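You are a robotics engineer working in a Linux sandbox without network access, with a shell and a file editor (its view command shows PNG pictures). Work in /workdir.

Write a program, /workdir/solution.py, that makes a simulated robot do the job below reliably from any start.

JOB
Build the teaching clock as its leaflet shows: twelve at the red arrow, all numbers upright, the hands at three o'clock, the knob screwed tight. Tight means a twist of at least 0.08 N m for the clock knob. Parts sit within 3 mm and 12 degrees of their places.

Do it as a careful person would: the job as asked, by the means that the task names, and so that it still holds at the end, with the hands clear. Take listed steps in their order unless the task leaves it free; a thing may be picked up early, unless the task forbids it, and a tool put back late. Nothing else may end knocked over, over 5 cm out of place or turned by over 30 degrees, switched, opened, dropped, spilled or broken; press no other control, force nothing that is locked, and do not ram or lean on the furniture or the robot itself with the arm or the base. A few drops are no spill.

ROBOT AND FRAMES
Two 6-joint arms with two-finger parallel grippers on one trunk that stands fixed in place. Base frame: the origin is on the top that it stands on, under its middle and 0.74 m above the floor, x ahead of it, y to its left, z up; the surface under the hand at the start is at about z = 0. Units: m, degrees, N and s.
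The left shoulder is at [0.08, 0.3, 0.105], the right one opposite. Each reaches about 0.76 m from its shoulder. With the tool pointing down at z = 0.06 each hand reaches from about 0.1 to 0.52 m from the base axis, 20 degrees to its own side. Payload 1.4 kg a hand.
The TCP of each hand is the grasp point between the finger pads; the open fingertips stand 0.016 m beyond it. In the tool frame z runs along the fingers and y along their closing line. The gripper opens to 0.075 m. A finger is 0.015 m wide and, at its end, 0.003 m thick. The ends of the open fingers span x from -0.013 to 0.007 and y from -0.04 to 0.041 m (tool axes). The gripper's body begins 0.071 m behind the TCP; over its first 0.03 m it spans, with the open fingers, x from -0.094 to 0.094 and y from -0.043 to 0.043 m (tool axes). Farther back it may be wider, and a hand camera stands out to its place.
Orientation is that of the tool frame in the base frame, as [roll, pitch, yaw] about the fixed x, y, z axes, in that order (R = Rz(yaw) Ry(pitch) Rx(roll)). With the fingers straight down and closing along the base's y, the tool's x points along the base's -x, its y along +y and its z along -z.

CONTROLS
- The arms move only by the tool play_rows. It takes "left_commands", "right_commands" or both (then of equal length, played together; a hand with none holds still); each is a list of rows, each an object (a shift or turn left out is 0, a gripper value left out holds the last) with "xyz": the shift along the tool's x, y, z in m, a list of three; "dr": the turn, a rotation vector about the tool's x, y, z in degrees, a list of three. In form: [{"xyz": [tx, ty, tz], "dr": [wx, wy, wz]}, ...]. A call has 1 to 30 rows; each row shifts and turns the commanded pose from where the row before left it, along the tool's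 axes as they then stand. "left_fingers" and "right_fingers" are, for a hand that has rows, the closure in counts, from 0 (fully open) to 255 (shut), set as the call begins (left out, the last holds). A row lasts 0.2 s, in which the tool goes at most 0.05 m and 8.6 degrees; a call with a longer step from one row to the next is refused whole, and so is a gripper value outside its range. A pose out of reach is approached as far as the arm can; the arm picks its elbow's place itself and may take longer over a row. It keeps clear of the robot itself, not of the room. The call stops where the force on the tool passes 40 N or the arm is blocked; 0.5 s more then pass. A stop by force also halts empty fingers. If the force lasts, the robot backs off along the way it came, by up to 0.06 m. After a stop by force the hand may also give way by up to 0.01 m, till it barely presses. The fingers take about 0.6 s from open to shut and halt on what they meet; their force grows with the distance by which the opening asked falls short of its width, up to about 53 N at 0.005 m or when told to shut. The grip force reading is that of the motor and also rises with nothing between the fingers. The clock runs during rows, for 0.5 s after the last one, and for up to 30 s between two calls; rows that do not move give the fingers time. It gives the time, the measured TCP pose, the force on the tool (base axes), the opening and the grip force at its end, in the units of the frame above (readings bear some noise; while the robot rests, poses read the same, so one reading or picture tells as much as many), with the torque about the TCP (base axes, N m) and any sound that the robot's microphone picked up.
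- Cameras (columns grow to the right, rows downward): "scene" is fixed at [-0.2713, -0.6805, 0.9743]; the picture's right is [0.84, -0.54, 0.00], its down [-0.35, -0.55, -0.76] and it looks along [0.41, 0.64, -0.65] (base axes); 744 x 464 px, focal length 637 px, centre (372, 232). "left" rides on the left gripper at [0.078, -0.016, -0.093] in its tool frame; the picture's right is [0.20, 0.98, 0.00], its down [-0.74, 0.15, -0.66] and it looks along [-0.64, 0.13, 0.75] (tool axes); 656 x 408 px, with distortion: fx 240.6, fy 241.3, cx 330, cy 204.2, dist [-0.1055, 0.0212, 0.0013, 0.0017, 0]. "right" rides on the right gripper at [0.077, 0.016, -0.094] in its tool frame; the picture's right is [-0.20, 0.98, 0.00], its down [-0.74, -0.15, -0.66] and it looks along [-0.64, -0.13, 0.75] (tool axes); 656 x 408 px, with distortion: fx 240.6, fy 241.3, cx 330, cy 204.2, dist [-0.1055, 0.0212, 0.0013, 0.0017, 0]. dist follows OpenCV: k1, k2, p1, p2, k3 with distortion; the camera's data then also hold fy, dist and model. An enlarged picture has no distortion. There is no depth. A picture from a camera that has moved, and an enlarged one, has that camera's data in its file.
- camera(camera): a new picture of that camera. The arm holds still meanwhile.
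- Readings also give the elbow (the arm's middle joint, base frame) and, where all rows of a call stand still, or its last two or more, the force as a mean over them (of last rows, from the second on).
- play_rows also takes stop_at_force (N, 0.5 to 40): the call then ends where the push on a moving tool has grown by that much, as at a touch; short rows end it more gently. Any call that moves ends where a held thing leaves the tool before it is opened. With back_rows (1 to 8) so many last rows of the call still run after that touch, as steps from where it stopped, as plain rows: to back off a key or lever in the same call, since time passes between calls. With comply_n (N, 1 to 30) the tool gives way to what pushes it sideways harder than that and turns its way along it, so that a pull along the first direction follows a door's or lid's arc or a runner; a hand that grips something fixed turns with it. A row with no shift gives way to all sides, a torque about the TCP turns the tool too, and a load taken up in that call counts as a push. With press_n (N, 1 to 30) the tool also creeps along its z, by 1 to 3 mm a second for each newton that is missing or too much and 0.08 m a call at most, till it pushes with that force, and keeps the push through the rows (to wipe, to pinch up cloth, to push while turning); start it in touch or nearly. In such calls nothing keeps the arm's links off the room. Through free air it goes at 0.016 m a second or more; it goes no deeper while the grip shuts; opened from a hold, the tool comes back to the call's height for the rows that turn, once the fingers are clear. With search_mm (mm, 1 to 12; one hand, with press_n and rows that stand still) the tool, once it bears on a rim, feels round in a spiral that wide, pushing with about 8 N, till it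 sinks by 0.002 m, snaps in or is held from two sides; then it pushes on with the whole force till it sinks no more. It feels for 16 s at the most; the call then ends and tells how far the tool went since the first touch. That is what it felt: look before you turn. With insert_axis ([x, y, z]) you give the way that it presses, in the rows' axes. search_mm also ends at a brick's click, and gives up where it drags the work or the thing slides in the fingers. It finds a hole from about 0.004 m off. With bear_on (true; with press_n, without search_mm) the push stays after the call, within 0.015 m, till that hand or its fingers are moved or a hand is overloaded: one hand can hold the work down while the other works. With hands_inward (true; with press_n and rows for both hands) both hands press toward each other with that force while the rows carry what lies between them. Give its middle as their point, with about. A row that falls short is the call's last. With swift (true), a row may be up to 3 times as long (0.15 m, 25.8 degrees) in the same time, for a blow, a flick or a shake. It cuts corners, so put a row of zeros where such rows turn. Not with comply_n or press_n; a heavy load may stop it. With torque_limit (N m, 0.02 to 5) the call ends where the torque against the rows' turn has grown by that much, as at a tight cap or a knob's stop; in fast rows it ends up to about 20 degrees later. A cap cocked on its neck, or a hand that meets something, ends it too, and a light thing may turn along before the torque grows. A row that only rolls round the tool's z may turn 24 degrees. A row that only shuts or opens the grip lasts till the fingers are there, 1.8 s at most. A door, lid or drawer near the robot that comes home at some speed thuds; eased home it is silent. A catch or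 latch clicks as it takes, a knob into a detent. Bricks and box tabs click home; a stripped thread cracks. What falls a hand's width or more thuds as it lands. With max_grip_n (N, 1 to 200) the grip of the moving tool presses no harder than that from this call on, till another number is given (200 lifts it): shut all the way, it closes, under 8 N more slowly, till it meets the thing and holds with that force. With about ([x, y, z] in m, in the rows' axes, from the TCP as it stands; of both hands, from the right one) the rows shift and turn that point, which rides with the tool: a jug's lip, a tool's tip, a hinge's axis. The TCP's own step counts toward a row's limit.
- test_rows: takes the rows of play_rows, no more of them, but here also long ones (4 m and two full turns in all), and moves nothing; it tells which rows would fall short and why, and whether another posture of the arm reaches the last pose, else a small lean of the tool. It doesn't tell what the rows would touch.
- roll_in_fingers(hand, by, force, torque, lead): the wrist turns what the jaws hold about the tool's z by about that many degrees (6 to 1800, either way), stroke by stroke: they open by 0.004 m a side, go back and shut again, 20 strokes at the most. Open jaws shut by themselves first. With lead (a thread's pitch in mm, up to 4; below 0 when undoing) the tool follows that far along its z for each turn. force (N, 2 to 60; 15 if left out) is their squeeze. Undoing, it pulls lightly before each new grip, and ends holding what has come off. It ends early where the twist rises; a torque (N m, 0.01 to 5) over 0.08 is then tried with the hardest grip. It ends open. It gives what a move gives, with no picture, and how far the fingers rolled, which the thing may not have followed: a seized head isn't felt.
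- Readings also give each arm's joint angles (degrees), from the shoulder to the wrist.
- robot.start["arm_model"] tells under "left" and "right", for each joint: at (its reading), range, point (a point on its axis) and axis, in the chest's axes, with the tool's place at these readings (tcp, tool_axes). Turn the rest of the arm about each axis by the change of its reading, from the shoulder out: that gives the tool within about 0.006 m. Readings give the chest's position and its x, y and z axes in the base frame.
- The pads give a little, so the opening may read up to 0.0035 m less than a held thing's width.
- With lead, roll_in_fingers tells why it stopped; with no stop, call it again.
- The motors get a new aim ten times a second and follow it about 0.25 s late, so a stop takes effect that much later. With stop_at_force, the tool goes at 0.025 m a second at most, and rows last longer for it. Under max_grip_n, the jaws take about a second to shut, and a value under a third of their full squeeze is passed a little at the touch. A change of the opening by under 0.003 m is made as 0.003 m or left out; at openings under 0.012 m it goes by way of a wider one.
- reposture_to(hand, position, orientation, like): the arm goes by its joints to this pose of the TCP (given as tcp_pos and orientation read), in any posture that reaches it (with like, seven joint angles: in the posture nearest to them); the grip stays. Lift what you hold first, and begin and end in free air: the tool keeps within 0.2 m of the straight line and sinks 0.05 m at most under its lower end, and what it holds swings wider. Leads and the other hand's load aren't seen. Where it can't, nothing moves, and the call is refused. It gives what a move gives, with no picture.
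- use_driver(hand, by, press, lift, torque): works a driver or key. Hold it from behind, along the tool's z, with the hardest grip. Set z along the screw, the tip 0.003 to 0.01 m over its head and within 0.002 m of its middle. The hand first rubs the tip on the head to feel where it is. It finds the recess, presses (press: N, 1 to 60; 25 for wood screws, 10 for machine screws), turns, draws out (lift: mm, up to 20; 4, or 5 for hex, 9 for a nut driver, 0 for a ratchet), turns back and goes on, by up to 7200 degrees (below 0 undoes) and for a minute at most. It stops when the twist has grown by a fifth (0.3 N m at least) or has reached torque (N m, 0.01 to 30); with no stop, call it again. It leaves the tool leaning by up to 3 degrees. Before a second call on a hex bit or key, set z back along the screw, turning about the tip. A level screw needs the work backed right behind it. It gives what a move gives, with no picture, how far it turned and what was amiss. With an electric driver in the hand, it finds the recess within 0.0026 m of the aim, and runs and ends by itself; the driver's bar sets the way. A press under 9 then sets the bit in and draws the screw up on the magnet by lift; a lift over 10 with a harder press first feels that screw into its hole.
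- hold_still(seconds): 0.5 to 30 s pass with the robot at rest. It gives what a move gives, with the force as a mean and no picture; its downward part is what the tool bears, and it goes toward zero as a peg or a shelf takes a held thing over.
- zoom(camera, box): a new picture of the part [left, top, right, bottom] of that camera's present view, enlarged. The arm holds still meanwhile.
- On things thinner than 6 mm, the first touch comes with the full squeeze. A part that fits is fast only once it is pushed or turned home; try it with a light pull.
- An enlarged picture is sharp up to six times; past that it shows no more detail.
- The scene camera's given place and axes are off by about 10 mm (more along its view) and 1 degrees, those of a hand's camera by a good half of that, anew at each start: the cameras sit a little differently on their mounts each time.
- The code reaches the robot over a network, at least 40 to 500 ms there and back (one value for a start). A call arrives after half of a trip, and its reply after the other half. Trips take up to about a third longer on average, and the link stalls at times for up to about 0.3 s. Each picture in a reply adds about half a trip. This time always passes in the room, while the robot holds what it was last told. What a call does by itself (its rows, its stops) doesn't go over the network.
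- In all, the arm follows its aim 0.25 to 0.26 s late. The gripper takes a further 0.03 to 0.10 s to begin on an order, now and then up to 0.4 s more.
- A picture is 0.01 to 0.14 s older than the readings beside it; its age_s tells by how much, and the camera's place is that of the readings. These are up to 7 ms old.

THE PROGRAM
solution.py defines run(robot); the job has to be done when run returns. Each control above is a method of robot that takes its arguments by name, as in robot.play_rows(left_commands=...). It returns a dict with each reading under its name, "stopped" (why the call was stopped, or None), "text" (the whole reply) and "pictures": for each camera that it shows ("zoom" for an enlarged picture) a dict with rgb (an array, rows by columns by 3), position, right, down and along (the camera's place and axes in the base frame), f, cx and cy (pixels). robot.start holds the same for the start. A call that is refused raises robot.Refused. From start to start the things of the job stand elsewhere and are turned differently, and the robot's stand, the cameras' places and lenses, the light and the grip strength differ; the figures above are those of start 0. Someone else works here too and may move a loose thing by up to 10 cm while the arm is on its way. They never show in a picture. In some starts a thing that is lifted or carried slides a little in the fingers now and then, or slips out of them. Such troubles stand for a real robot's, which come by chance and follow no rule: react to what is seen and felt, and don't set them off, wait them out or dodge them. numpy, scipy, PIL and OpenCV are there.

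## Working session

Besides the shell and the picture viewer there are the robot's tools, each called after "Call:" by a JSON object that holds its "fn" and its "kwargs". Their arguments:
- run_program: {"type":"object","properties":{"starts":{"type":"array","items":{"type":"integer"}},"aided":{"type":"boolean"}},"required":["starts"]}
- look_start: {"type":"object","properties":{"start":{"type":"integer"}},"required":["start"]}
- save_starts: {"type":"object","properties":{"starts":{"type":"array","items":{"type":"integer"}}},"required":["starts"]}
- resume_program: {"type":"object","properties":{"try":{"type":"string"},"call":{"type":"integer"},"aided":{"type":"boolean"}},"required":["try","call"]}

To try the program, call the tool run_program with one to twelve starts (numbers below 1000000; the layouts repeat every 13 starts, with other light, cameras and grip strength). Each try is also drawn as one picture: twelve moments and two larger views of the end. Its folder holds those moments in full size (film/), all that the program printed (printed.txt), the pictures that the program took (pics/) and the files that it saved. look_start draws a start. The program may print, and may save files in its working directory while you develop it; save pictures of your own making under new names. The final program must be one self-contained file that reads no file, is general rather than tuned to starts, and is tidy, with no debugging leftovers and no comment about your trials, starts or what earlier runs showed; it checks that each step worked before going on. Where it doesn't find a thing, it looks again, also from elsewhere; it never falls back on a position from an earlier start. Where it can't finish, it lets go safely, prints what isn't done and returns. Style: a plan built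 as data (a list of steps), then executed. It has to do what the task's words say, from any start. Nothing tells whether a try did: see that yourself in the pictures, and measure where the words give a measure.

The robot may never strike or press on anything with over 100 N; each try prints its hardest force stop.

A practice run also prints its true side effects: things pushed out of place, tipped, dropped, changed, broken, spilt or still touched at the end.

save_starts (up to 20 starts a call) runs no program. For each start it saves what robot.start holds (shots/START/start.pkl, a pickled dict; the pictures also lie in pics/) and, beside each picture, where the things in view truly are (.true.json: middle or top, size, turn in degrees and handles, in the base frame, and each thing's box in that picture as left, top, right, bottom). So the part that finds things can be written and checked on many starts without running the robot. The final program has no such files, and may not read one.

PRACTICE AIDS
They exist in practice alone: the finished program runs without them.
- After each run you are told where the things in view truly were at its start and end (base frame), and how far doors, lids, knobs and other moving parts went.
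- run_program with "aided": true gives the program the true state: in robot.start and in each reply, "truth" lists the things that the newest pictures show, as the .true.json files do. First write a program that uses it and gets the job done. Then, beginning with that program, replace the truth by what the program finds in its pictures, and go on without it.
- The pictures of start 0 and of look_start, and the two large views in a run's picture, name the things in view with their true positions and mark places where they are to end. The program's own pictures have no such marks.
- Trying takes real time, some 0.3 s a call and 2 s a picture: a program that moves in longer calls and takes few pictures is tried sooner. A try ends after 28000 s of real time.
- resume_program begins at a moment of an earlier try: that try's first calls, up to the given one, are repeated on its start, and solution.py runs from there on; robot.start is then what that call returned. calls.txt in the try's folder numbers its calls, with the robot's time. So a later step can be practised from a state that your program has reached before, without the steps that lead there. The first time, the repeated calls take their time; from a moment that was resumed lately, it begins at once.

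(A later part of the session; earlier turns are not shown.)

```bash
cd /workdir; cat src/34_parts.py src/40_calibration.py src/50_room.py dev/rec.py dev/exp1.py dev/lib.py dev/build.py dev/cases.py
```

```text
# ---------------------------------------------------------------------------
# The parts, and how they are told apart and located in a picture
# ---------------------------------------------------------------------------

def beyond(points, outline):
    """How far the points lie outside a convex outline."""
    return ((points[..., None, :] - outline) * edge_normals(outline)).sum(-1).max(-1)


class Shape:
    """A kind of part: upright convex prisms on z = 0, with a colour and a seat on the board."""

    def __init__(self, name, colour, outlines, height, seat, rounding, numeral=()):
        self.name, self.colour, self.outlines, self.height = name, colour, outlines, height
        self.seat, self.rounding = seat, rounding
        self.pieces = [prism(o, 0, height) for o in outlines]
        self.corners = np.vstack(self.pieces)
        self.middle = (self.corners.min(0) + self.corners.max(0)) / 2
        self.radius = norm(self.corners - self.middle).max()
        self.numeral = [np.array(stroke.split(), float).reshape(-1, 2) * 1e-4 for stroke in numeral]
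        self.is_round = np.ptp(norm(outlines[-1])) < 1e-6 and len(outlines[-1]) > 8
        self.symmetry = 1 if not numeral else 24 if self.is_round else self.turns_that_fit(outlines[0])
        self.ink = -1 if colour == "yellow" else 1
        rim = []
        for outline in outlines:
            points, normals = samples(outline, 0.0012, 0.0008)
            free = np.all([beyond(points, o) > 0.001 for o in outlines if o is not outline] + [points[:, 0] < 1], 0)
            rim.append(np.stack([points - rounding * normals, normals])[:, free])
        self.rim, self.normals = np.concatenate(rim, 1)
        self.uprights = [corner for o in outlines if len(o) <= 6
                         for corner in zip(grown(o, -0.3 * rounding), np.roll(edge_normals(o), 1, 0), edge_normals(o))
                         if norm(corner[0]) > 0.012]

    @staticmethod
    def turns_that_fit(outline):
        return max(n for n in (1, 2, 4, 6) if beyond(outline @ turn(2, 2 * np.pi / n)[:2, :2], outline).max() < 1e-4)

    def paint(self, colours):
        return likeness(tint(colours), self.colour)

    def model(self, eye, reach):
        """From afar the outline of the paint; from near by every edge, as glare and shade spoil the colour."""
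        def against_background(inner, outer):
            return (self.paint(inner) > 0.5) & (self.paint(outer) < 0.5)

        def painted(inner, outer):
            return self.paint(inner) > 0.3

        def in_view(points):
            at_top = points[:, :2] + (eye - points)[:, :2] * (top - points[:, 2:]) / max(eye[2], 2 * top)
            return np.all([beyond(at_top, outline) > -r for outline in self.outlines], 0)

        r, top = self.rounding, self.height - self.rounding
        facing = (unit(eye - lift(self.rim, top))[:, :2] * self.normals).sum(1)
        overlook = unit(eye - (0, 0, top))[2]
        far, near = facing < 0, facing > 0.06
        foot = (facing > 0.2 * (reach < 0.003)) & in_view(lift(self.rim + r * self.normals, r))
        if reach >= 0.003:
            return [level_edges(self.rim[side], self.normals[side], z, self.paint, against_background, bulge=r)
                    for side, z in ((far, top), (foot, r))]
        face = np.clip(overlook / 0.3, 0, 1)
        edges = [
            level_edges(self.rim[far], self.normals[far], top, any_change, bulge=r, weight=max(face, 0.01), blur=1.5e-4),
            level_edges(self.rim[foot], self.normals[foot], r, any_change, painted, bulge=r, blur=1.5e-4),
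            level_edges(self.rim[near] + 0.7 * r * self.normals[near], self.normals[near], top + 0.7 * r,
                        any_change, weight=0.6 if self.numeral else 0.25, blur=3e-4),
        ]
        for corner, before, after in self.uprights:
            points = lift(np.tile(corner, (int(self.height / 0.0012) - 2, 1)), 0.0)
            points[:, 2] = np.linspace(0.002, self.height - 0.002, len(points))
            shown = np.array([before, after]) @ unit(eye - points.mean(0))[:2]
            if shown.max() > 0.2 and abs(shown).min() > 0.03:
                points = points[in_view(points + lift(2 * r * unit(before + after), 0))]
                outward = np.tile(lift(unit(before + after), 0), (len(points), 1))
                upward = np.tile((0, 0, 1), (len(points), 1))
                edges.append(Edges(points, outward, upward, any_change, weight=0.5, blur=3e-4))
        if self.numeral and face > 0:
            points, normals = map(np.vstack, zip(*[samples(s, 0.001, 0.0003) for s in self.numeral]))
            edges.append(level_edges(points, normals, self.height + 0.0005, lambda c: 2 * self.ink * brightness(c),
                                     weight=0.4 * face, blur=1.5e-4))
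        return edges


class Knob(Shape):
    """Pale and fluted, with a flat disc on top."""

    def model(self, eye, reach):
        around, top = heading(np.arange(48) * 7.5 * RAD), 0.0117
        body = np.vstack([prism(0.0131 * around, 0, 0.0128), lift(top * around, self.height)])
        outline = silhouette([body], eye, 0.0012)
        if reach >= 0.003:
            return [Edges(*outline, lambda c: 2 * brightness(c), lambda a, b: is_plain(a))]
        near = around[around @ unit(eye)[:2] > -0.2]
        return [Edges(*outline, any_change, lambda a, b: is_plain(a), blur=2.5e-4),
                level_edges(top * near, near, self.height, lambda c: 3 * brightness(c), weight=0.5, blur=1.5e-4)]


def block(number):
    seat = flat(*pocket_centre(number), 0, POCKET_FLOOR)
    return Shape(f"block {number}", BLOCK_COLOURS[number - 1], [OUTLINES[BLOCK_SHAPES[number - 1]]],
                 0.025, seat, 0.0006, NUMERALS.get(number, ()))


def pointer(name, colour, length, seat):
    blade = np.array([(0.0065, 0), (0.0065, length - 0.0117), (0, length), (-0.0065, length - 0.0117), (-0.0065, 0)])
    return Shape(name, colour, [ellipse(0.0128, 0.0128), blade], 0.01, seat, 0.0002)


BLOCKS = [block(number) for number in range(1, 13)]
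HOUR_HAND = pointer("hour hand", "red", 0.044, flat(0, 0, -np.pi / 2, DIAL_TOP))
MINUTE_HAND = pointer("minute hand", "blue", 0.065, flat(0, 0, 0, DIAL_TOP + 0.01))
KNOB = Knob("knob", "grey", [ellipse(0.0135, 0.0135)], 0.015, flat(0, 0, 0, DIAL_TOP + 0.02), 0.0005)
SHAPES = BLOCKS + [HOUR_HAND, MINUTE_HAND, KNOB]


# ---------------------------------------------------------------------------
# Where the hands and the scene camera truly are, learnt from views of the board
# ---------------------------------------------------------------------------

ARM_DOUBT = np.concatenate([
    [2 * RAD] * 6, [1.5 * RAD] * 3,  # joint offsets; sag of three joints under their load
    [0.008] * 3, [0.7 * RAD] * 3,  # the foot
    [0.002] * 3, [0.7 * RAD] * 3,  # the tool on its flange
])
SCENE_DOUBT = np.array([0.012, 0.012, 0.025] + [1.2 * RAD] * 3)
POSE_NOISE = np.array([0.0007] * 3 + [0.2 * RAD] * 3)


def bent(q, errors):
    """True joint angles at readings q."""
    upper, fore, hand = np.moveaxis(np.cumsum(q[..., 1:4], -1), -1, 0)
    wrist = 0.17 * np.sin(hand)
    elbow = wrist + 0.49 * np.sin(fore) - 0.14 * np.cos(fore)
    shoulder = elbow + 0.82 * np.sin(upper)
    true = q + errors[:6]
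    true[..., 1:4] += np.stack([shoulder, elbow, wrist], -1) * errors[6:9]
    return true


def foot_error(side, errors):
    foot = frame(p=mount_of(side) * (1, 1, 0))
    return foot @ nudge(errors[9:15]) @ inv(foot)


def true_tool(side, q, errors):
    return foot_error(side, errors) @ forward(side, bent(q, errors)) @ nudge(errors[15:])


def readings_for(side, T, errors):
    """The joint readings at which the tool is truly at T."""
    true = inverse(side, inv(foot_error(side, errors)) @ T @ inv(nudge(errors[15:])))
    q = true - errors[:6]
    for _ in range(3):
        q = q + true - bent(q, errors)
    return q


class Calibration:
    """A Kalman filter over the errors of both arms and of the scene camera, and the board's place."""

    SLOTS = {"left": slice(0, 21), "right": slice(21, 42), "scene": slice(42, 48), "board": slice(48, 51)}

    def __init__(self):
        self.mean = np.zeros(51)
        self.spread = np.diag(np.concatenate([ARM_DOUBT, ARM_DOUBT, SCENE_DOUBT, [1, 1, 1]]) ** 2)

    def errors(self, name, state=None):
        return (self.mean if state is None else state)[self.SLOTS[name]]

    @property
    def board(self):
        return flat(*self.errors("board"))

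    def loosen_board(self, shift, angle):
        slot = self.SLOTS["board"]
        self.spread[slot, slot] += np.diag([shift, shift, angle]) ** 2

    def restart_board(self, T):
        self.mean[self.SLOTS["board"]] = T[0, 3], T[1, 3], yaw_of(T)
        self.loosen_board(0.3, 1.0)

    def update(self, pose_at, fit, anchor):
        """Takes in a fit of the board; tells whether it was believable.

        pose_at(state) is the pose of the frame that stands at anchor in the camera's frame.
        """
        def miss(state, seen=fit.pose):
            return step_of(inv(pose_at(state)) @ flat(*self.errors("board", state)) @ inv(seen) @ anchor)

        blur = np.stack([miss(self.mean, fit.pose @ p) - miss(self.mean) for p in nudge(np.eye(6) * 1e-6)], 1) / 1e-6
        noise = blur @ np.linalg.inv(fit.information + np.eye(6)) @ blur.T + np.diag(POSE_NOISE ** 2)
        state = self.mean
        for _ in range(2):
            here = miss(state)
            H = np.stack([miss(state + d) - here for d in np.eye(51) * 1e-6], 1) / 1e-6
            news = here + H @ (self.mean - state)
            weight = np.linalg.inv(H @ self.spread @ H.T + noise)
            gain = self.spread @ H.T @ weight
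            state = self.mean - gain @ news
        self.surprise = news @ weight @ news
        self.news = here
        if self.surprise > 60:
            return False
        self.mean, self.spread = state, self.spread - gain @ H @ self.spread
        self.spread = (self.spread + self.spread.T) / 2
        return True

    def take(self, pose_at, fit, anchor):
        """As update, allowing that the board may have been moved meanwhile."""
        if self.update(pose_at, fit, anchor):
            return True
        before = self.mean.copy(), self.spread.copy()
        self.restart_board(pose_at(self.mean) @ inv(anchor) @ fit.pose)
        if self.update(pose_at, fit, anchor):
            return True
        self.mean, self.spread = before
        return False


# ---------------------------------------------------------------------------
# What the arms have to keep clear of
# ---------------------------------------------------------------------------

FACES = 24
MAP_CELL, MAP_SPAN = 0.01, np.array([(-0.6, -1.2), (1.2, 1.2)])
MAP = np.stack(np.meshgrid(*[np.arange(a, b, MAP_CELL) for a, b in MAP_SPAN.T], indexing="ij"), -1)
CLUTTER_TOP = 0.082


def solid(corners, normals):
    """Planes that enclose the corners and face along the normals."""
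    normals = np.resize(normals, (FACES + 1, 3))
    return lift(normals, -(corners @ normals.T).max(0))


def standing_solid(corners):
    """The upright prism round these corners."""
    outline = corners[cv2.convexHull(np.float32(1e3 * corners[:, :2]), returnPoints=False)[:, 0], :2]
    normals = edge_normals(outline)
    longest = np.argsort(-norm(outline - np.roll(outline, -1, 0)))[:8]
    around = heading(np.arange(FACES - 8) * 2 * np.pi / (FACES - 8))
    return solid(corners, np.vstack([(0, 0, 1), lift(around, 0), lift(normals[longest], 0)]))


def board_solids(board):
    rim = lift(heading(np.arange(FACES) * 2 * np.pi / FACES), 0)
    return [solid(apply(board, prism(ellipse(radius, radius), 0, top)), np.vstack([(0, 0, 1), rim]))
            for radius, top in ((BOARD_RADIUS, BOARD_TOP), (0.004, POST_TOP))]


def solid_gaps(spheres, solids):
    if not len(solids):
        return np.ones(spheres.shape[:-1])
    planes = np.vstack(solids)
    depth = spheres[..., :3] @ planes[:, :3].T + planes[:, 3]
    return depth.reshape(spheres.shape[:-1] + (len(solids), FACES + 1)).max(-1).min(-1) - spheres[..., 3]


def map_lookup(grid, xy):
    cell = np.clip(np.round(np.nan_to_num(xy - MAP_SPAN[0]) / MAP_CELL).astype(int), 0, np.array(grid.shape) - 1)
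    return grid[cell[..., 0], cell[..., 1]]


class Room:
    """Walls and leaflets as solids, and a map of the distance to other people's things."""

    def __init__(self):
        self.walls, self.leaflets = [], []
        self.clutter = np.ones(MAP.shape[:2])

    def gaps(self, spheres):
        to_clutter = np.hypot(map_lookup(self.clutter, spheres[..., :2]), np.maximum(spheres[..., 2] - CLUTTER_TOP, 0))
        return np.minimum(solid_gaps(spheres, self.walls + self.leaflets), to_clutter - spheres[..., 3] + 0.008)
# ---- development recorder (not part of the final program)
import pickle, time, traceback, functools
np.set_printoptions(suppress=True, linewidth=220, precision=1)
NAMES={f'number {w} block':BLOCKS[i] for i,w in enumerate('one two three four five six seven eight nine ten eleven twelve'.split())}
NAMES.update({'hour hand':HOUR_HAND,'minute hand':MINUTE_HAND,'clock knob':KNOB,'clock board':'board'})
MM=np.array([1000,1000,1000,1/RAD,1/RAD,1/RAD])
class Recorder:
    def __init__(s,robot):
        s.robot=robot; s.start=robot.start; s.Refused=robot.Refused; s.log=[]; s.truth={}; s.note(robot.start); s.n=0; s.text=[]; s.cases=[]; s.zooms=0
    def note(s,r):
        for t in r.get('truth') or []: s.truth[NAMES.get(t['name'],t['name'])]=t
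    def true_pose(s,k):
        t=s.truth[k]; T=flat(*t['centre'][:2],t['yaw']*RAD)
        return T if k=='board' else T@flat(*-k.middle[:2])
    def __getattr__(s,name):
        f=getattr(s.robot,name)
        def call(**k):
            r=f(**k); s.note(r); s.n+=1; s.zooms+=name=='zoom'
            d=dict(r); d['pictures']={c:{a:(cv2.imencode('.jpg',b,[1,98,cv2.IMWRITE_JPEG_SAMPLING_FACTOR,cv2.IMWRITE_JPEG_SAMPLING_FACTOR_444])[1] if 0 else b.shape) if a=='rgb' else b for a,b in p.items()} for c,p in (r.get('pictures') or {}).items()}
            s.log.append((name,k,d))
            if r.get('stopped'): say('STOPPED',r['stopped'])
            elif name!='zoom' and len(r.get('text',''))>0:
                extra=[l for l in r['text'].split('\n') if l.strip() and not l.startswith(('left_','right_','clock','chest','truth')) and 'joints allow' not in l]
                if extra: say('TEXT',' / '.join(extra)[:300])
            return r
        return call
    def save(s):
        pickle.dump((s.start,s.log),open('log.pkl','wb')); pickle.dump(s.cases,open('cases.pkl','wb')); open('trace.txt','w').write('\n'.join(s.text)+'\n')
REC=None
def say(*a):
    l=f'[{REC.n}] '+' '.join(str(round(float(x),2)) if isinstance(x,(float,np.floating)) else str(x) for x in a); REC.text.append(l)
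    if getattr(REC.robot,'echo',0): print(l)
def spy(cls,name,show):
    f=getattr(cls,name)
    @functools.wraps(f)
    def g(*a,**k):
        r=f(*a,**k)
        try: m=show(r,*a,**k)
        except Exception as e: m=('spy failed',repr(e))
        if m is not None: say(name,*m)
        return r
    setattr(cls,name,g)
spy(Workshop,'see_board',lambda r,w,v:(v.camera.name,None) if not r else (v.camera.name,'sup',r.support,r.count,'surprise',w.calibration.surprise,'board',w.calibration.errors('board')*[1000,1000,1/RAD]))
spy(Workshop,'see_load',lambda r,w,v,h,*a,**k:(None,) if not r else ('sup',r.support,'held',step_of(h.load[1]@frame(turn(1,np.pi)))*MM,'open',h.opening*1000))
spy(Workshop,'see_part',lambda r,w,v,s,*a:(s.name,r,step_of(w.loose[s])*MM if s in w.loose else None,REC.truth.get(s,{}).get('centre'),REC.truth.get(s,{}).get('yaw')))
spy(Workshop,'learn_fingers',lambda r,w,h,v:(h.name,r,step_of(h.mount@h.grip)*MM))
spy(Builder,'sight_seat',lambda r,w,h,*a:(step_of(inv(h.load[0].seat)@r)*MM,'F',h.force))
spy(Hand,'glide',lambda r,h,P,*a,**k:(h.name,'miss',(h.pose[:3,3]-P[-1][:3,3])*1000,rotvec(h.pose[:3,:3]@P[-1][:3,:3].T)/RAD,'F',h.force))
spy(Hand,'follow',lambda r,h,c,**k:(h.name,len(c),'q',np.round(h.q/RAD),'miss',(h.pose[:3,3]-h.real(c[-1])[:3,3])*1000))

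def keep(kind,v,**k):
    REC.cases.append(dict(kind=kind,n=REC.n,zoom=v.zoom,pose=v.pose,hidden=cv2.imencode('.png',v.hidden)[1],balance=v.camera.balance,camera=v.camera.name,**k))
def before(cls,name,do):
    f=getattr(cls,name)
    def g(*a,**k):
        do(*a,**k); return f(*a,**k)
    setattr(cls,name,g)
spy(Camera,'snap',lambda r,*a:setattr(r,'zoom',REC.zooms-1))
before(Workshop,'see_load',lambda w,v,h,sunk=0,fresh=False:keep('load',v,fresh=fresh,shape=h.load[0].name,tool=h.grip,held=h.load[1],sunk=sunk))
before(Workshop,'see_part',lambda w,v,s:keep('part',v,shape=s.name,T=w.loose[s]))
before(Workshop,'see_board',lambda w,v:keep('board',v,T=w.board,seated=[s.name for s in w.seated]))
before(Builder,'see_seated',lambda w,v,s,b:keep('seated',v,shape=s.name,board=b and b.pose))
def run(robot):
    global REC
    REC=Recorder(robot)
    try:
        w=Builder(REC)
        w.calibration.restart_board(REC.true_pose('board')); w.board_known=True
        for h in w.hands: w.park(h)
        w.see_board(w.snap(w.scene))
        for h in w.hands:
            w.calibrate(h); w.park(h)
        w.caution=0
        for s in SHAPES:
            if s in REC.truth: w.loose[s]=REC.true_pose(s)
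        for s in SHAPES[:-1]:
          for attempt in range(3):
            if s not in w.loose:
                w.snap(w.scene)
                if s not in REC.truth: break
                w.loose[s]=REC.true_pose(s)
            cost,h,g=w.choose_grip(s); say('PART',s.name,cost,h and h.name,g and g.width*1000,g and tilt_of(g.pose)/RAD-180)
            if h is None: break
            try:
                w.pick(h,s,g); r=w.insert(h); say('SEATED',s.name,r is not None and step_of(r)*MM,REC.truth[s]); break
            except Trouble as e:
                say('TROUBLE',e)
                if h.load: raise
        s=KNOB; cost,h,g=w.choose_grip(s); say('PART',s.name,cost,h.name); w.pick(h,s,g)
        turns=np.array([w.board@s.seat@flat(0,0,a)@inv(h.load[1]) for a in np.arange(24)*15*RAD])
        cost=posture_cost(w.space(h,0.04,carrying=False),turns)+abs(np.nan_to_num(h.solve(turns)[:,5]))
        seat=s.seat@flat(0,0,cost.argmin()*15*RAD)
        goal=w.align(h,seat,POST_TOP-seat[2,3])
        pickle.dump(dict(mean=w.calibration.mean,spread=w.calibration.spread,side=h.name,grips=[x.grip for x in w.hands],mounts=[x.mount for x in w.hands],aims=[x.aim for x in w.hands],bal=[x.balance for x in w.hands],held=h.load[1],goal=goal,seat=seat,n=REC.n,start=robot.start),open('state.pkl','wb'))
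    except Exception:
        say(traceback.format_exc()); print(REC.text[-1])
    REC.save()
import glob,pickle,sys,json,time,os
for f in sorted(glob.glob('/workdir/src/*.py')): exec(compile(open(f).read(),f,'exec'))
sys.path.insert(0,'/workdir/tmp')
from mont import mont
np.set_printoptions(suppress=True,linewidth=200,precision=3)
def rpose(r,h): return frame(Rotation.from_euler('xyz',r[h+'_orientation'],degrees=True).as_matrix(), r[h+'_tcp_pos'])
exec(open('/workdir/dev/dbg.py').read())
exec(open('/workdir/dev/layouts.py').read())
def undist(p,k=1.0):
    if 'dist' not in p: return p
    K=np.array([[p['f'],0,p['cx']-.5],[0,p['fy'],p['cy']-.5],[0,0,1]]); K2=K.copy(); K2[1,1]=K2[0,0]=p['f']*k
    q=dict(p); q['rgb']=cv2.undistort(p['rgb'],K,p['dist'],None,K2); q['f']=p['f']*k; del q['dist']; return q
from scipy.optimize import least_squares
exec(open('/workdir/dev/cases.py').read())
import glob,sys
s=''.join(open(f).read() for f in sorted(glob.glob('/workdir/src/*.py')))
for f in sys.argv[1:]: s+='\n\n'+open(f).read()
compile(s,'solution.py','exec'); open('/workdir/solution.py','w').write(s); print(len(s.splitlines()),'lines')
BYNAME={s.name:s for s in SHAPES}
def load_cases(run):
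    d=glob.glob(f'/workdir/runs/{run}*')[0]; files=sorted(glob.glob(d+'/pics/*_zoom.png'))
    cs=pickle.load(open(d+'/cases.pkl','rb'))
    for c in cs: c['file']=files[c['zoom']]; c['run']=d; c['shape']=BYNAME.get(c.get('shape'))
    return cs
def case_view(c):
    j=json.load(open(c['file'][:-4]+'.json')); j['rgb']=cv2.imread(c['file'])[...,::-1]
    v=View(j,c['balance']); v.pose=c['pose']; v.hidden=cv2.imdecode(c['hidden'],0); return v
MM=np.array([1000,1000,1000,1/RAD,1/RAD,1/RAD])
def crop(im,v,T,shape,size=320,pad=1.5):
    uv=v.pixels(apply(T,shape.middle)); r=int(pad*shape.radius*v.f/apply(T,shape.middle)[2]); k=im.shape[1]/v.size[0]
    return cv2.resize(cv2.getRectSubPix(im,(int(2*r*k),int(2*r*k)),tuple(map(float,uv*k))),(size,size),interpolation=cv2.INTER_AREA)
```

```bash
cd /workdir; cat src/55_finding.py src/32_fingers.py
```

```text
# ---------------------------------------------------------------------------
# Finding the board and the parts without knowing where they are
# ---------------------------------------------------------------------------

TABLE_GREY = 110


def white_balance(view):
    """Gains that make the table's colour, the commonest dull one ahead of the robot, a middle grey."""
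    colours, seen = from_above(view, MAP, 0)
    colours = colours[seen & (norm(MAP - (0.25, 0)) < 0.36)]
    if len(colours) < 150:
        return np.ones(3)
    colours = colours[colours.sum(1) > 0.7 * np.median(colours.sum(1))]
    tints, middle, grey = tint(colours), np.zeros(2), TABLE_GREY * np.ones(3)
    for width in (0.2, 0.12, 0.08, 0.05, 0.03, 0.02):
        near = norm(tints - middle) < width
        if near.sum() < 40:
            break
        middle, grey = np.median(tints[near], 0), np.median(colours[near], 0)
    return TABLE_GREY / grey


def from_above(view, grid, z):
    """The picture laid out on a level grid, and where it is seen at all."""
    local = apply(inv(view.pose), lift(grid, z))
    uv = view.pixels(local)
    return view.read(uv), view.visible(uv) & (local[..., 2] > 0.03)


def spot_board(view):
    """Likely poses of the board: a ring of wood round a pale dial, with a red arrow on it."""
    cell = 0.005
    grid = np.stack(np.meshgrid(np.arange(-0.1, 0.85, cell), np.arange(-0.7, 0.8, cell), indexing="ij"), -1)
    colours, seen = from_above(view, grid, BOARD_TOP)
    plain = is_plain(colours)
    pale = plain & (colours.mean(-1) > 1.15 * TABLE_GREY)
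    radius = cell * norm(np.stack(np.mgrid[-30:31, -30:31], -1))
    score = 0
    for sign, inner, outer in ((~plain, 0.074, 0.119), (pale, 0.015, 0.062), (plain, 0.132, 0.15)):
        ring = np.float32((radius > inner) & (radius < outer))
        score = score + cv2.filter2D(np.float32(seen * (2.0 * sign - 1)), -1, ring / ring.sum())
    wood = cv2.filter2D(np.float32(seen & is_wood(colours)), -1, np.float32(abs(radius - 0.095) < 0.025))
    score[wood < 100] = 0
    if score.max() < 1.0:
        return []
    centre = grid.reshape(-1, 2)[score.argmax()]
    angles = np.arange(120) * 3 * RAD
    colours, seen = from_above(view, centre + heading(angles)[:, None] * np.linspace(0.043, 0.06, 8)[:, None], DIAL_TOP)
    red = ndimage.gaussian_filter1d((likeness(tint(colours), "red") * seen).mean(1), 2, mode="wrap")
    return [flat(*centre, angles[red.argmax()] - np.pi / 2)] if red.max() > 0.1 else []


def paint_mask(view, colour):
    smooth = cv2.GaussianBlur(view.rgb, (0, 0), 0.7)
    if colour != "grey":
        return likeness(tint(smooth), colour) > 0.5
    size = int(0.07 * view.scale(view.ground(view.size / 2, 0)))
    light = smooth.sum(-1)
    small = cv2.resize(light, None, fx=9 / max(size, 9), fy=9 / max(size, 9), interpolation=cv2.INTER_AREA)
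    around = cv2.resize(ndimage.median_filter(small, 9), tuple(view.size))
    return is_plain(smooth) & (light > 1.25 * around)


class Blob:
    """A patch of one paint that is about as large as a part."""

    def __init__(self, view, colour, mask, window):
        self.colour, self.mask, self.window = colour, mask, window
        self.corner = np.array([window[1].start, window[0].start])
        self.uv = np.stack([columns, rows], 1) + self.corner
        self.middle = view.ground(self.uv.mean(0), 0.012)
        self.scale = view.scale(self.middle)
        slant = -unit(self.middle - view.pose[:3, 3]) @ view.pose[:3, 2]
        self.area = len(rows) / self.scale ** 2 * abs(slant)
        self.length = np.ptp(self.uv, axis=0).max() / self.scale
        rim = ndimage.binary_dilation(np.pad(mask, 2), iterations=2)
        self.whole = view.visible(np.argwhere(rim)[:, ::-1] + self.corner - 2.0).mean() > 0.995


def find_blobs(view, colours):
    blobs = []
    for colour in colours:
        labels, _ = ndimage.label(paint_mask(view, colour) & (view.hidden == 0))
        for index, window in enumerate(ndimage.find_objects(labels)):
            mask = labels[window] == index + 1
            if mask.sum() < 12:
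                continue
            blob = Blob(view, colour, ndimage.binary_fill_holes(mask), window)
            least, most, longest = (2e-4, 9e-4, 0.045) if colour == "grey" else (2.5e-4, 3.5e-3, 0.12)
            if least < blob.area < most and blob.length < longest and norm(blob.middle) < 1.1 and blob.scale > 0:
                blobs.append(blob)
    return blobs


def resting_poses(shape):
    """Ways a part can lie on the table, upright first, with its middle over the origin."""
    turns = [np.eye(3), turn(1, np.pi)]
    if shape in BLOCKS:
        normals = edge_normals(shape.outlines[0])
        for normal in normals[::1 if len(normals) < 8 else 4 if shape.is_round else 12]:
            turns.append(turn(1, np.pi / 2) @ turn(2, -np.arctan2(normal[1], normal[0])))
    return [frame(R, -R @ shape.middle * (1, 1, 0) - (0, 0, (shape.corners @ R[2]).min())) for R in turns]


def match_blob(view, blob, shape, rest):
    """Scores and poses of the shape, lying in that way, turned to cover the blob."""
    size = 72
    zoom = size / (2.3 * shape.radius * blob.scale + 0.6 * blob.length * blob.scale)
    centre = blob.uv.mean(0)
    grid = centre + (np.stack(np.mgrid[:size, :size][::-1], -1) - size / 2) / zoom
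    body = view.read(grid - blob.corner + 1, np.pad(np.float32(blob.mask), 1))
    light = view.read(grid, cv2.GaussianBlur(brightness(view.rgb), (0, 0), max(0.4 / zoom, 0.3)))
    core = cv2.erode(np.uint8(body > 0.5), np.ones((5, 5), np.uint8)) > 0
    plain = 1 - shape.paint(view.read(grid))
    ink = core * np.clip(plain * np.sign(shape.ink * (light - np.median(light[body > 0.5]))), 0, 1)
    ink = cv2.GaussianBlur(np.float32(ink), (0, 0), 1.0)

    def drawn(T):
        def cells(points):
            return np.int32(16 * ((view.project(apply(T, points)) - centre) * zoom + size / 2))

        solid_part, marks = np.zeros((2, size, size), np.uint8)
        for piece in shape.pieces:
            cv2.fillConvexPoly(solid_part, cv2.convexHull(cells(piece)), 1, shift=4)
        if shape.numeral and apply(inv(T), view.pose[:3, 3])[2] > shape.height + 0.03:
            cv2.fillPoly(marks, [cells(lift(stroke, shape.height)) for stroke in shape.numeral], 1, shift=4)
        return solid_part, marks

    height = apply(rest, shape.middle)[2]
    found = []
    for yaw in np.arange(0, 360, 8) * RAD:
        at = view.ground(centre, height)
        T = flat(*at[:2], yaw) @ rest
        moments = cv2.moments(drawn(T)[0])
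        off = (np.array([moments["m10"], moments["m01"]]) / max(moments["m00"], 1) - size / 2) / zoom
        T = shifted(T, *(view.ground(centre - off, height) - at))
        solid_part, marks = drawn(T)
        score = np.minimum(solid_part, body).sum() / np.maximum(solid_part, body).sum()
        if marks.any():
            marks = cv2.GaussianBlur(np.float32(marks), (0, 0), 1.0)
            score += 0.5 * cv2.matchTemplate(ink, marks[3:-3, 3:-3], cv2.TM_CCORR_NORMED).max() - 0.4
        else:
            score -= min(6 * ink.sum() / body.sum(), 0.4) * (shape in BLOCKS)
        found.append((score, T))
    return found


def on_table(view, T, play=0.004):
    """A prior for a part that lies on the table near T, given in the base frame."""
    tolerance = np.array([0.02, 0.02, play, 0.7 * RAD, 0.7 * RAD, 0.5])

    def prior(seen):
        now = view.pose @ seen
        return np.concatenate([now[:3, 3] - T[:3, 3], rotvec(now[:3, :3] @ T[:3, :3].T)]) / tolerance
    return prior


def track(view, shape, T, reach, play=0.004):
    """Fits a part that is expected on the table at T."""
    reaches = [r for r in (0.012, 0.008, 0.004, 0.002, 0.001, 0.0007) if r <= reach]
    return fit_pose(view, shape.model, inv(view.pose) @ T, reaches, on_table(view, T, play), 12)


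def best_turn(view, shape, fit):
    """Of the turns in which a block's outline looks the same, the one that its number agrees with."""
    T = view.pose @ fit.pose
    turned = [track(view, shape, T @ flat(0, 0, 2 * np.pi * k / shape.symmetry), 0.002) for k in range(1, shape.symmetry)]
    return max([fit] + [other for other in turned if other], key=lambda found: found.support)


def upper_part(shape, level):
    """The model of a part that shows only above that level."""
    def model(eye, reach):
        every = shape.model(eye, reach)
        for edges in every:
            keep = edges.points[:, 2] >= level
            edges.points, edges.outward, edges.along = edges.points[keep], edges.outward[keep], edges.along[keep]
        return every
    return model


def edge_scores(view, model, T, shifts):
    """How well the model's edges lie on edges of the picture, at T moved by each of the shifts."""
    every = model(inv(T)[:3, 3], 0.001)
    points, along = (np.vstack([getattr(edges, name)[::2] for edges in every]) for name in ("points", "along"))
    weight = np.concatenate([np.full(len(edges.points[::2]), edges.weight) for edges in every])
    local = apply(T, points)
    x, y = unit(view.pixels(local + 1e-4 * along @ T[:3, :3].T) - view.pixels(local)).T
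    slopes = view.read(view.pixels(local + shifts[:, None]), view.slopes(0.0004 * view.f / T[2, 3]))
    across = slopes[..., 0] * (y * y - x * x) - slopes[..., 1] * 2 * x * y
    return np.tanh(np.sqrt(np.maximum(across, 0)) / 0.7) @ weight


def track_held(view, shape, tool, held, sunk=0.0, fresh=False):
    """Fits a part between the pads of the tool: it may have slid along them or swung about their line."""
    pads = frame(held[:3, :3] @ turn(2, np.arctan2(-held[1, 0], held[1, 1])))
    model = upper_part(shape, sunk)
    spins = shape is not KNOB and (shape.is_round or shape not in BLOCKS)

    def fitted(start, shift, swing, spin):
        tolerance = np.array([shift, min(shift, 0.001), shift, 0.7 * RAD, swing * RAD, spin * RAD])

        def prior(T):
            return step_of(inv(pads) @ inv(tool) @ T @ inv(start) @ pads) / tolerance
        return fit_pose(view, model, tool @ start, [0.002, 0.001, 0.0007][shift < 0.001:], prior, 12)

    kept = fitted(held, 0.002, 1, 5) if fresh else fitted(held, 0.0002, 0.2, 0.3)
    if kept and kept.support > 0.75:
        return kept
    steps = np.stack(np.meshgrid(np.arange(-10, 11), 0, np.arange(-10, 17)), -1).reshape(-1, 3) * 1e-3
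    angles = np.arange(-30, 31, 3) * RAD
    starts = [frame(turn(1, angle)) @ held for angle in angles]
    if spins:
        starts += [held @ flat(0, 0, angle) for angle in angles]
    scores = np.array([edge_scores(view, model, tool @ start, steps @ tool[:3, :3].T) for start in starts])
    scores *= 1 - 0.25 * (np.resize(abs(angles), len(starts))[:, None] / (30 * RAD) + norm(steps) / 0.03)
    start, step = np.unravel_index(scores.argmax(), scores.shape)
    slid = fitted(shifted(starts[start], *steps[step]), 0.002, 3, 3)
    if slid and slid.support > max(0.6, kept.support + 0.15 if kept else 0):
        return slid
    return kept if kept and kept.support > 0.5 else None


def recognise(view, blob, shapes):
    """Which of the shapes the blob is, and its fit; None if none of them agrees with the picture."""
    if blob.colour == "grey":
        fit = track(view, KNOB, flat(*view.ground(blob.uv.mean(0), KNOB.height)[:2]), 0.004)
        return (fit.support + 1, KNOB, fit) if fit and fit.support > 0.6 and KNOB in shapes else None
    best = None
    for upright in (True, False):
        guesses = []
        for shape in shapes:
            rests = resting_poses(shape)
            for rest in rests[:1] if upright else rests[1:]:
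                found = match_blob(view, blob, shape, rest)
                scores = np.array([score for score, _ in found])
                peaks = np.flatnonzero(scores >= ndimage.maximum_filter1d(scores, 5, mode="wrap"))
                guesses += [(scores[k], shape, found[k][1]) for k in peaks]
        for score, shape, T in sorted(guesses, key=lambda guess: -guess[0])[:4]:
            fit = track(view, shape, T, 0.004)
            if fit and score > 0.5 and fit.support > 0.6:
                merit = fit.support + score - (0 if upright else 0.15)
                if not best or merit > best[0]:
                    best = merit, shape, fit
        if best and best[0] > 1.65:
            break
    return best


# ---------------------------------------------------------------------------
# Silhouettes, and the fingers in a hand's own picture
# ---------------------------------------------------------------------------

FULL_OPENING, FINGER_END = 0.075, 0.016
FINGER_SECTIONS = [  # z, far x, near x, inner y, outer y
    (0.016, -0.0083, 0.0032, 0.0, 0.0028),
    (-0.010, -0.0285, 0.0035, 0.0, 0.0077),
    (-0.050, -0.0380, 0.0040, 0.002, 0.0247),
    (-0.072, -0.0490, 0.0040, 0.002, 0.0247),
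]


def finger_pieces(opening):
    """Convex pieces of both fingers in the tool's frame, from the tips up."""
    rings = [np.array([(near, inner, z), (near, outer, z), (far, 0.002, z), (far, 0.0, z)])
             for z, far, near, inner, outer in FINGER_SECTIONS]
    return [(np.vstack(pair) + (0, opening / 2, 0)) * (1, side, 1)
            for pair in zip(rings, rings[1:]) for side in (1, -1)]


def prism(outline, bottom, top):
    return np.vstack([lift(outline, bottom), lift(outline, top)])


def silhouette(pieces, eye, spacing, inset=0.0, drawn=None):
    """Points on the outline of a body of convex pieces as seen from eye, with their directions."""
    ahead = unit(np.vstack(pieces).mean(0) - eye)
    right = unit(np.cross(ahead, (0.3, 0.9, 0.1)))
    axes = np.stack([right, np.cross(ahead, right)], 1)

    def seen(points):
        return (points - eye) @ axes / np.maximum((points - eye) @ ahead, 1e-3)[:, None]

    rims = [p[cv2.convexHull(np.float32(1e3 * seen(p)), returnPoints=False)[:, 0]] for p in pieces]
    found = []
    for rim in rims[:drawn]:
        sides = np.roll(rim, -1, 0) - rim
        length = norm(sides)
        total = np.concatenate([[0], np.cumsum(length)])
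        at = np.arange(spacing / 2, total[-1], spacing)
        side = np.searchsorted(total, at) - 1
        run = at - total[side]
        along = unit(sides)[side]
        points = rim[side] + along * run[:, None]
        keep = (length[side] < 6 * inset) | ((run > inset) & (run < length[side] - inset))
        for other in rims:
            if other is not rim:
                corners = seen(other)
                beyond = ((seen(points)[:, None] - corners) * edge_normals(corners)).sum(2).max(1)
                keep &= beyond > inset / norm(points - eye)
        outward = unit(np.cross(along, points - eye))
        found.append(np.stack([points, outward, along])[:, keep])
    return np.concatenate(found, 1)


def finger_model(opening):
    pieces = finger_pieces(opening)

    def model(eye, reach):
        points, outward, along = silhouette(pieces, eye, 0.001, 0.0001, drawn=4)
        bands = [(points[:, 2] > 0.015, 3.0), ((points[:, 2] <= 0.015) & (points[:, 2] > -0.008), 1.0),
                 ((points[:, 2] < -0.014) & (points[:, 2] > -0.035), 0.15)]
        return [Edges(points[band], outward[band], along[band], lambda c: -brightness(c), weight=weight)
                for band, weight in bands]
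    return model


def find_fingers(view, expected, opening):
    """The tool's pose in the frame of its camera, from the outline of the fingers."""
    model = finger_model(opening)
    points, outward, _ = silhouette(finger_pieces(opening), inv(expected)[:3, 3], 0.002, 0.0001, drawn=4)
    keep = points[:, 2] > -0.035
    inside, outside = (apply(expected, points[keep] + k * outward[keep]) for k in (-0.001, 0.0012))
    light = cv2.GaussianBlur(brightness(view.rgb), (0, 0), 0.0005 * view.f / expected[2, 3])
    across, deep = np.arange(-0.016, 0.0161, 0.001), np.arange(-0.028, 0.0281, 0.002)
    shifts = np.stack(np.meshgrid(across, across, deep), -1).reshape(-1, 1, 3)
    step = view.read(view.pixels(outside + shifts), light) - view.read(view.pixels(inside + shifts), light)
    start = shifted(expected, *shifts[np.clip(step, -0.5, 1).sum(1).argmax(), 0])
    return fit_pose(view, model, start, [0.002, 0.001, 0.0006], near_pose(start, 0.005, 0.15 * RAD))
```

```bash
cd /workdir; cat src/30_vision.py; tail -12 runs/011_start11/calls.txt | cut -c1-200; ls runs/011_start11
```

```text
# ---------------------------------------------------------------------------
# Pictures, colours and edges
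# ---------------------------------------------------------------------------

TINTS = {
    "grey": (0.0, 0.0), "wood": (0.168, 0.101), "red": (0.40, 0.012), "orange": (0.333, 0.122),
    "yellow": (0.23, 0.244), "green": (-0.152, 0.217), "blue": (-0.216, -0.2),
    "purple": (0.006, -0.204),
}


def tint(rgb):
    """Colour without its brightness, as a point in the hue plane."""
    r, g, b = np.moveaxis(rgb, -1, 0)
    return np.stack([r - (g + b) / 2, 0.866 * (g - b)], -1) / (r + g + b + 6)[..., None]


def likeness(tints, colour):
    """From 0 to 1: how much the tints look like that paint, in light or in shade."""
    aim = np.array(TINTS[colour])
    size = norm(aim)
    along = tints @ aim / size ** 2
    hue = abs(np.arctan2(tints[..., 1] * aim[0] - tints[..., 0] * aim[1], tints @ aim)) / RAD
    if colour == "wood":
        return np.clip((along - 0.35) / 0.3, 0, 1) * np.clip((12 - hue) / 4, 0, 1)
    least, spread = {"orange": (0.52, 11), "yellow": (0.45, 11), "red": (0.35, 13)}.get(colour, (0.3, 28))
    return np.clip((along - least) / 0.25, 0, 1) * np.clip((spread - hue) / (0.4 * spread), 0, 1)


class View:
    """An undistorted picture, with the camera's pose as well as it is known."""

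    def __init__(self, picture, balance=(1, 1, 1)):
        self.rgb = picture["rgb"].astype(np.float32) * np.float32(balance)
        self.f = picture["f"]
        self.centre = np.array([picture["cx"], picture["cy"]]) - 0.5
        self.size = np.array(self.rgb.shape[1::-1])
        axes = np.array([picture["right"], picture["down"], picture["along"]]).T
        self.given = frame(Rotation.from_matrix(axes).as_matrix(), picture["position"])
        self.pose = self.given
        self.hidden = np.zeros(self.rgb.shape[:2], np.uint8)
        self.slope_maps = {}

    def pixels(self, local):
        return self.centre + self.f * local[..., :2] / np.maximum(local[..., 2:], 1e-3)

    def project(self, points):
        return self.pixels(apply(inv(self.pose), points))

    def rays(self, uv):
        return lift((np.asarray(uv) - self.centre) / self.f, 1.0) @ self.pose[:3, :3].T

    def ground(self, uv, z):
        """Where the rays through these pixels meet the level z."""
        rays, eye = self.rays(uv), self.pose[:3, 3]
        return eye + rays * ((z - eye[2]) / np.minimum(rays[..., 2], -1e-3))[..., None]

    def inside(self, uv, border=0):
        return ((uv >= border) & (uv <= self.size - 1 - border)).all(-1)

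    def visible(self, uv):
        return self.inside(uv) & (self.read(uv, self.hidden) == 0)

    def read(self, uv, image=None):
        image = self.rgb if image is None else image
        count = uv.size // 2
        grid = np.zeros((count // 1024 + 1, 1024, 2), np.float32)
        grid.reshape(-1, 2)[:count] = np.clip(uv, -1e4, 1e4).reshape(-1, 2)
        values = cv2.remap(image, grid, None, cv2.INTER_LINEAR, borderMode=cv2.BORDER_REPLICATE)
        return values.reshape((-1,) + image.shape[2:])[:count].reshape(uv.shape[:-1] + image.shape[2:])

    def hide(self, points):
        """Marks the picture as covered by the convex body with these corners."""
        local = apply(inv(self.pose), points)
        if local[:, 2].min() > 0.005:
            hull = cv2.convexHull(np.round(self.pixels(local)).astype(np.int32))
            cv2.fillConvexPoly(self.hidden, hull, 255)

    def hide_balls(self, spheres):
        local = apply(inv(self.pose), spheres[:, :3])
        ring = heading(np.arange(12) * np.pi / 6)
        for centre, radius in zip(local, spheres[:, 3]):
            if centre[2] > radius + 0.005:
                sideways = np.linalg.svd(centre[None])[2][1:]
                outline = self.pixels(centre + 1.05 * radius * ring @ sideways)
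                cv2.fillConvexPoly(self.hidden, np.round(outline).astype(np.int32), 255)

    def slopes(self, blur):
        """How strongly, and which way round, the colours change at each pixel."""
        key = round(blur)
        if key not in self.slope_maps:
            smooth = cv2.GaussianBlur(any_change(self.rgb), (0, 0), max(key, 1))
            down, right = np.gradient(smooth * 2.5 * max(key, 1), axis=(0, 1))
            change = np.stack([(right ** 2 - down ** 2).sum(2), 2 * (right * down).sum(2)], -1)
            self.slope_maps[key] = np.float32(change * (self.hidden == 0)[..., None])
        return self.slope_maps[key]

    def scale(self, point):
        """Pixels a metre at that point."""
        return self.f / apply(inv(self.pose), point)[..., 2]


class Edges:
    """Points on a thing's edges, in its own frame, all of one look.

    contrast maps colours to a value that is high inside, or to channels that may change either
    way; accept judges the colours found inside and outside; a line is a dark stroke; bulge is
    the radius of a rounded edge, and blur how vague its place is.
    """

    def __init__(self, points, outward, along, contrast, accept=None, weight=1.0, line=False, bulge=0.0, blur=1e-4):
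        self.points, self.outward, self.along = points, outward, along
        self.contrast, self.accept = contrast, accept
        self.weight, self.line, self.bulge, self.blur = weight, line, bulge, blur


def level_edges(points, normals, z, *look, **more):
    outward = lift(normals, 0.0)
    return Edges(lift(points, z), outward, np.cross((0, 0, 1), outward), *look, **more)


def find_edges(view, T, edges, reach):
    """Looks across each edge for where it truly lies; T is the thing in the camera's frame."""
    local = apply(T, edges.points)
    uv = view.pixels(local)
    along = unit(view.pixels(local + 1e-4 * edges.along @ T[:3, :3].T) - uv)
    across = along[:, ::-1] * (1, -1)
    outward = view.pixels(local + 1e-4 * edges.outward @ T[:3, :3].T) - uv
    across *= np.where((across * outward).sum(1) < 0, -1, 1)[:, None]
    scale = view.f / np.maximum(local[:, 2], 0.01)
    swell = edges.bulge * scale
    seen = (local[:, 2] > 0.02) & view.inside(uv, 5) & view.visible(uv + across * swell[:, None])
    if not seen.any():
        return None
    uv, along, across, scale, swell = uv[seen], along[seen], across[seen], scale[seen], swell[seen]
    pitch = np.maximum(np.maximum(reach * scale / 14, 0.00012 * scale), 0.7)
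    half = int(np.clip(np.ceil((reach * scale / pitch).max()), 2, 14))
    steps = np.arange(-half - 5, half + 6)
    line = uv[:, None] + across[:, None] * (swell[:, None] + pitch[:, None] * steps)[..., None]
    colours = sum(view.read(line + along[:, None] * (k * pitch)[:, None, None]) for k in (-1.2, 0, 1.2)) / 3
    value = edges.contrast(colours)
    kernel = [1, 1, 0, -1, -2, -1, 0, 1, 1] if edges.line else [1, 1, 0.7, 0, -0.7, -1, -1]
    response = ndimage.correlate1d(value, np.array(kernel) / 2.7, axis=1)[:, 5:-5]
    if response.ndim == 3:
        response = np.log1p(norm(response))
    best = np.argmax(response * (1 - 0.4 * (steps[5:-5] / half) ** 2), 1)
    rows = np.arange(len(uv))
    window = best[:, None] + np.arange(11)
    near = colours[rows[:, None], window]
    inner, outer = near[:, :2].mean(1), near[:, -2:].mean(1)
    if edges.line:
        depth = np.maximum((inner + outer).sum(1)[:, None] / 2 - near[:, 1:-1].sum(2), 0) ** 2
        fine = depth @ np.arange(-4, 5) / (depth.sum(1) + 1e-6)
    else:
        step = inner - outer
        share = ((near[:, 2:-2] - outer[:, None]) * step[:, None]).sum(2) / ((step ** 2).sum(1)[:, None] + 1e-6)
        fine = np.clip(share, -0.3, 1.3).sum(1) - 3.5
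    offset = pitch * (steps[5 + best] + fine)
    good = (response[rows, best] > 0.3) & (abs(fine) < 2) & view.visible(line[rows[:, None], window]).all(1)
    if edges.accept:
        good &= edges.accept(inner, outer)
    return {"points": edges.points[seen], "across": across, "scale": scale, "good": good,
            "at": (uv * across).sum(1) + offset, "weight": np.full(len(uv), edges.weight),
            "noise": np.maximum(0.4, edges.blur * scale)}


class Fit:
    """A thing's pose in the camera's frame, with its information matrix and its support."""

    def __init__(self, pose, information, support, count, scatter):
        self.pose, self.information = pose, information
        self.support, self.count, self.scatter = support, count, scatter


def fit_pose(view, model, T, reaches, prior=None, worth=40):
    """Pulls the model's edges onto those in the picture.

    T is the thing in the camera's frame; prior(T) gives further residuals, in units of
    their own uncertainty; all edge points together count as worth independent ones.
    """
    probes = nudge(np.eye(6) * 1e-5)
    for reach in reaches:
        found = [find_edges(view, T, e, reach) for e in model(inv(T)[:3, 3], reach) if len(e.points)]
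        found = [f for f in found if f]
        if not found:
            return None
        data = {key: np.concatenate([f[key] for f in found]) for key in found[0]}
        expected = data["weight"].sum()
        if data["good"].sum() < 12:
            return None
        data = {key: values[data["good"]] for key, values in data.items()}
        noise = data["noise"]
        limit = np.maximum(0.8 * reach * data["scale"], 3 * noise)
        trust = data["weight"] * min(1.0, worth / data["weight"].sum()) / np.maximum(noise, limit / 8) ** 2

        def misses(pose):
            return (view.pixels(apply(pose, data["points"])) * data["across"]).sum(1) - data["at"]

        for attempt in range(5):
            miss = misses(T)
            J = np.stack([misses(T @ p) - miss for p in probes], 1) / 1e-5
            cut = np.maximum(limit * (1.6 - 0.25 * attempt), 3 * noise)
            w = trust * np.maximum(1 - (miss / cut) ** 2, 0) ** 2
            information = J.T @ (w[:, None] * J)
            H, g = information + np.diag([1e2] * 3 + [1.0] * 3), J.T @ (w * miss)
            if prior:
                extra = prior(T)
                K = np.stack([prior(T @ p) - extra for p in probes], 1) / 1e-5
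                H, g = H + K.T @ K, g + K.T @ extra
            T = T @ nudge(-np.linalg.solve(H, g))
    miss = misses(T)
    close = abs(miss) < 3 * noise
    scatter = np.sqrt(np.mean((miss[close] / data["scale"][close]) ** 2)) if close.any() else 1.0
    return Fit(T, information, data["weight"][close].sum() / expected, int(close.sum()), scatter)


def near_pose(expected, shift, angle):
    """A prior that holds a pose near the expected one (tolerances along its own axes)."""
    back = inv(expected)
    tolerance = np.concatenate([np.broadcast_to(shift, 3), np.broadcast_to(angle, 3)])
    return lambda T: step_of(back @ T) / tolerance


def brightness(colours):
    """Log brightness, scaled so that a clear step is about 1."""
    return np.log(colours.sum(-1) + 20) / 0.35


def any_change(colours):
    return np.log(colours + 15) / 0.25


def is_plain(colours):
    return norm(tint(colours)) < 0.08


def is_wood(colours):
    return likeness(tint(colours), "wood") > 0.5


# ---------------------------------------------------------------------------
# The board in a picture
# ---------------------------------------------------------------------------

def woodness(colours):
    return np.clip(tint(colours) @ TINTS["wood"] / norm(TINTS["wood"]) ** 2, 0, 1.2)


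def board_model(empty):
    """Edges of the board, with the pockets of the numbers in empty."""
    def paper(inner, outer):
        return is_plain(inner) & is_plain(outer)

    def ticks(radius, directions):
        return level_edges(radius * directions, directions[:, ::-1] * (1, -1), DIAL_TOP,
                           lambda c: 2 * brightness(c), paper, line=True, weight=2.0)

    around = heading(np.arange(180) * 2 * RAD)
    minutes = heading(np.arange(60) * 6 * RAD)
    hours = np.delete(minutes[::5], 3, 0)
    dial = level_edges(DIAL_RADIUS * around, around, DIAL_TOP, lambda c: -woodness(c),
                       lambda a, b: is_plain(a) & is_wood(b) & (a.sum(1) > b.sum(1)))
    arrow = level_edges(*samples(ARROW, 0.002, 0.002), DIAL_TOP, lambda c: likeness(tint(c), "red"),
                        lambda a, b: is_plain(b))
    fixed = [dial, arrow, ticks(0.0595, hours), ticks(0.061, hours)]
    walls, facing = np.zeros((0, 2)), np.zeros((0, 2))
    for number in empty:
        points, normals = samples(grown(OUTLINES[BLOCK_SHAPES[number - 1]], POCKET_PLAY), 0.004, 0.002)
        walls, facing = np.vstack([walls, points + pocket_centre(number)]), np.vstack([facing, normals])

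    def model(eye, reach):
        away = ((eye[:2] - BOARD_RADIUS * around) * around).sum(1) < 0
        rim = level_edges(BOARD_RADIUS * around, around, np.where(away, BOARD_TOP - BOARD_BEVEL, BOARD_BEVEL),
                          woodness, lambda a, b: is_wood(a) & is_plain(b), weight=0.4)
        shown = ((walls - eye[:2]) * facing).sum(1) > 0.2 * eye[2]
        pockets = level_edges(walls[shown], facing[shown], BOARD_TOP - BOARD_BEVEL, lambda c: -2 * brightness(c),
                              lambda a, b: is_wood(a) & is_wood(b), weight=0.6)
        return fixed + [rim, pockets] + ([ticks(0.0642, minutes)] if reach < 0.0025 else [])
    return model
264 350.3 s play_rows
265 350.4 s zoom
266 351.5 s play_rows
267 351.5 s zoom
268 352.6 s play_rows
269 354.2 s play_rows
270 354.3 s zoom
271 355.5 s play_rows
272 358.1 s play_rows
273 358.2 s zoom
274 359.6 s play_rows
275 359.6 s zoom
calls.txt
cases.pkl
film
film.png
log.pkl
pics
printed.txt
solution.py
state.pkl
trace.txt
```

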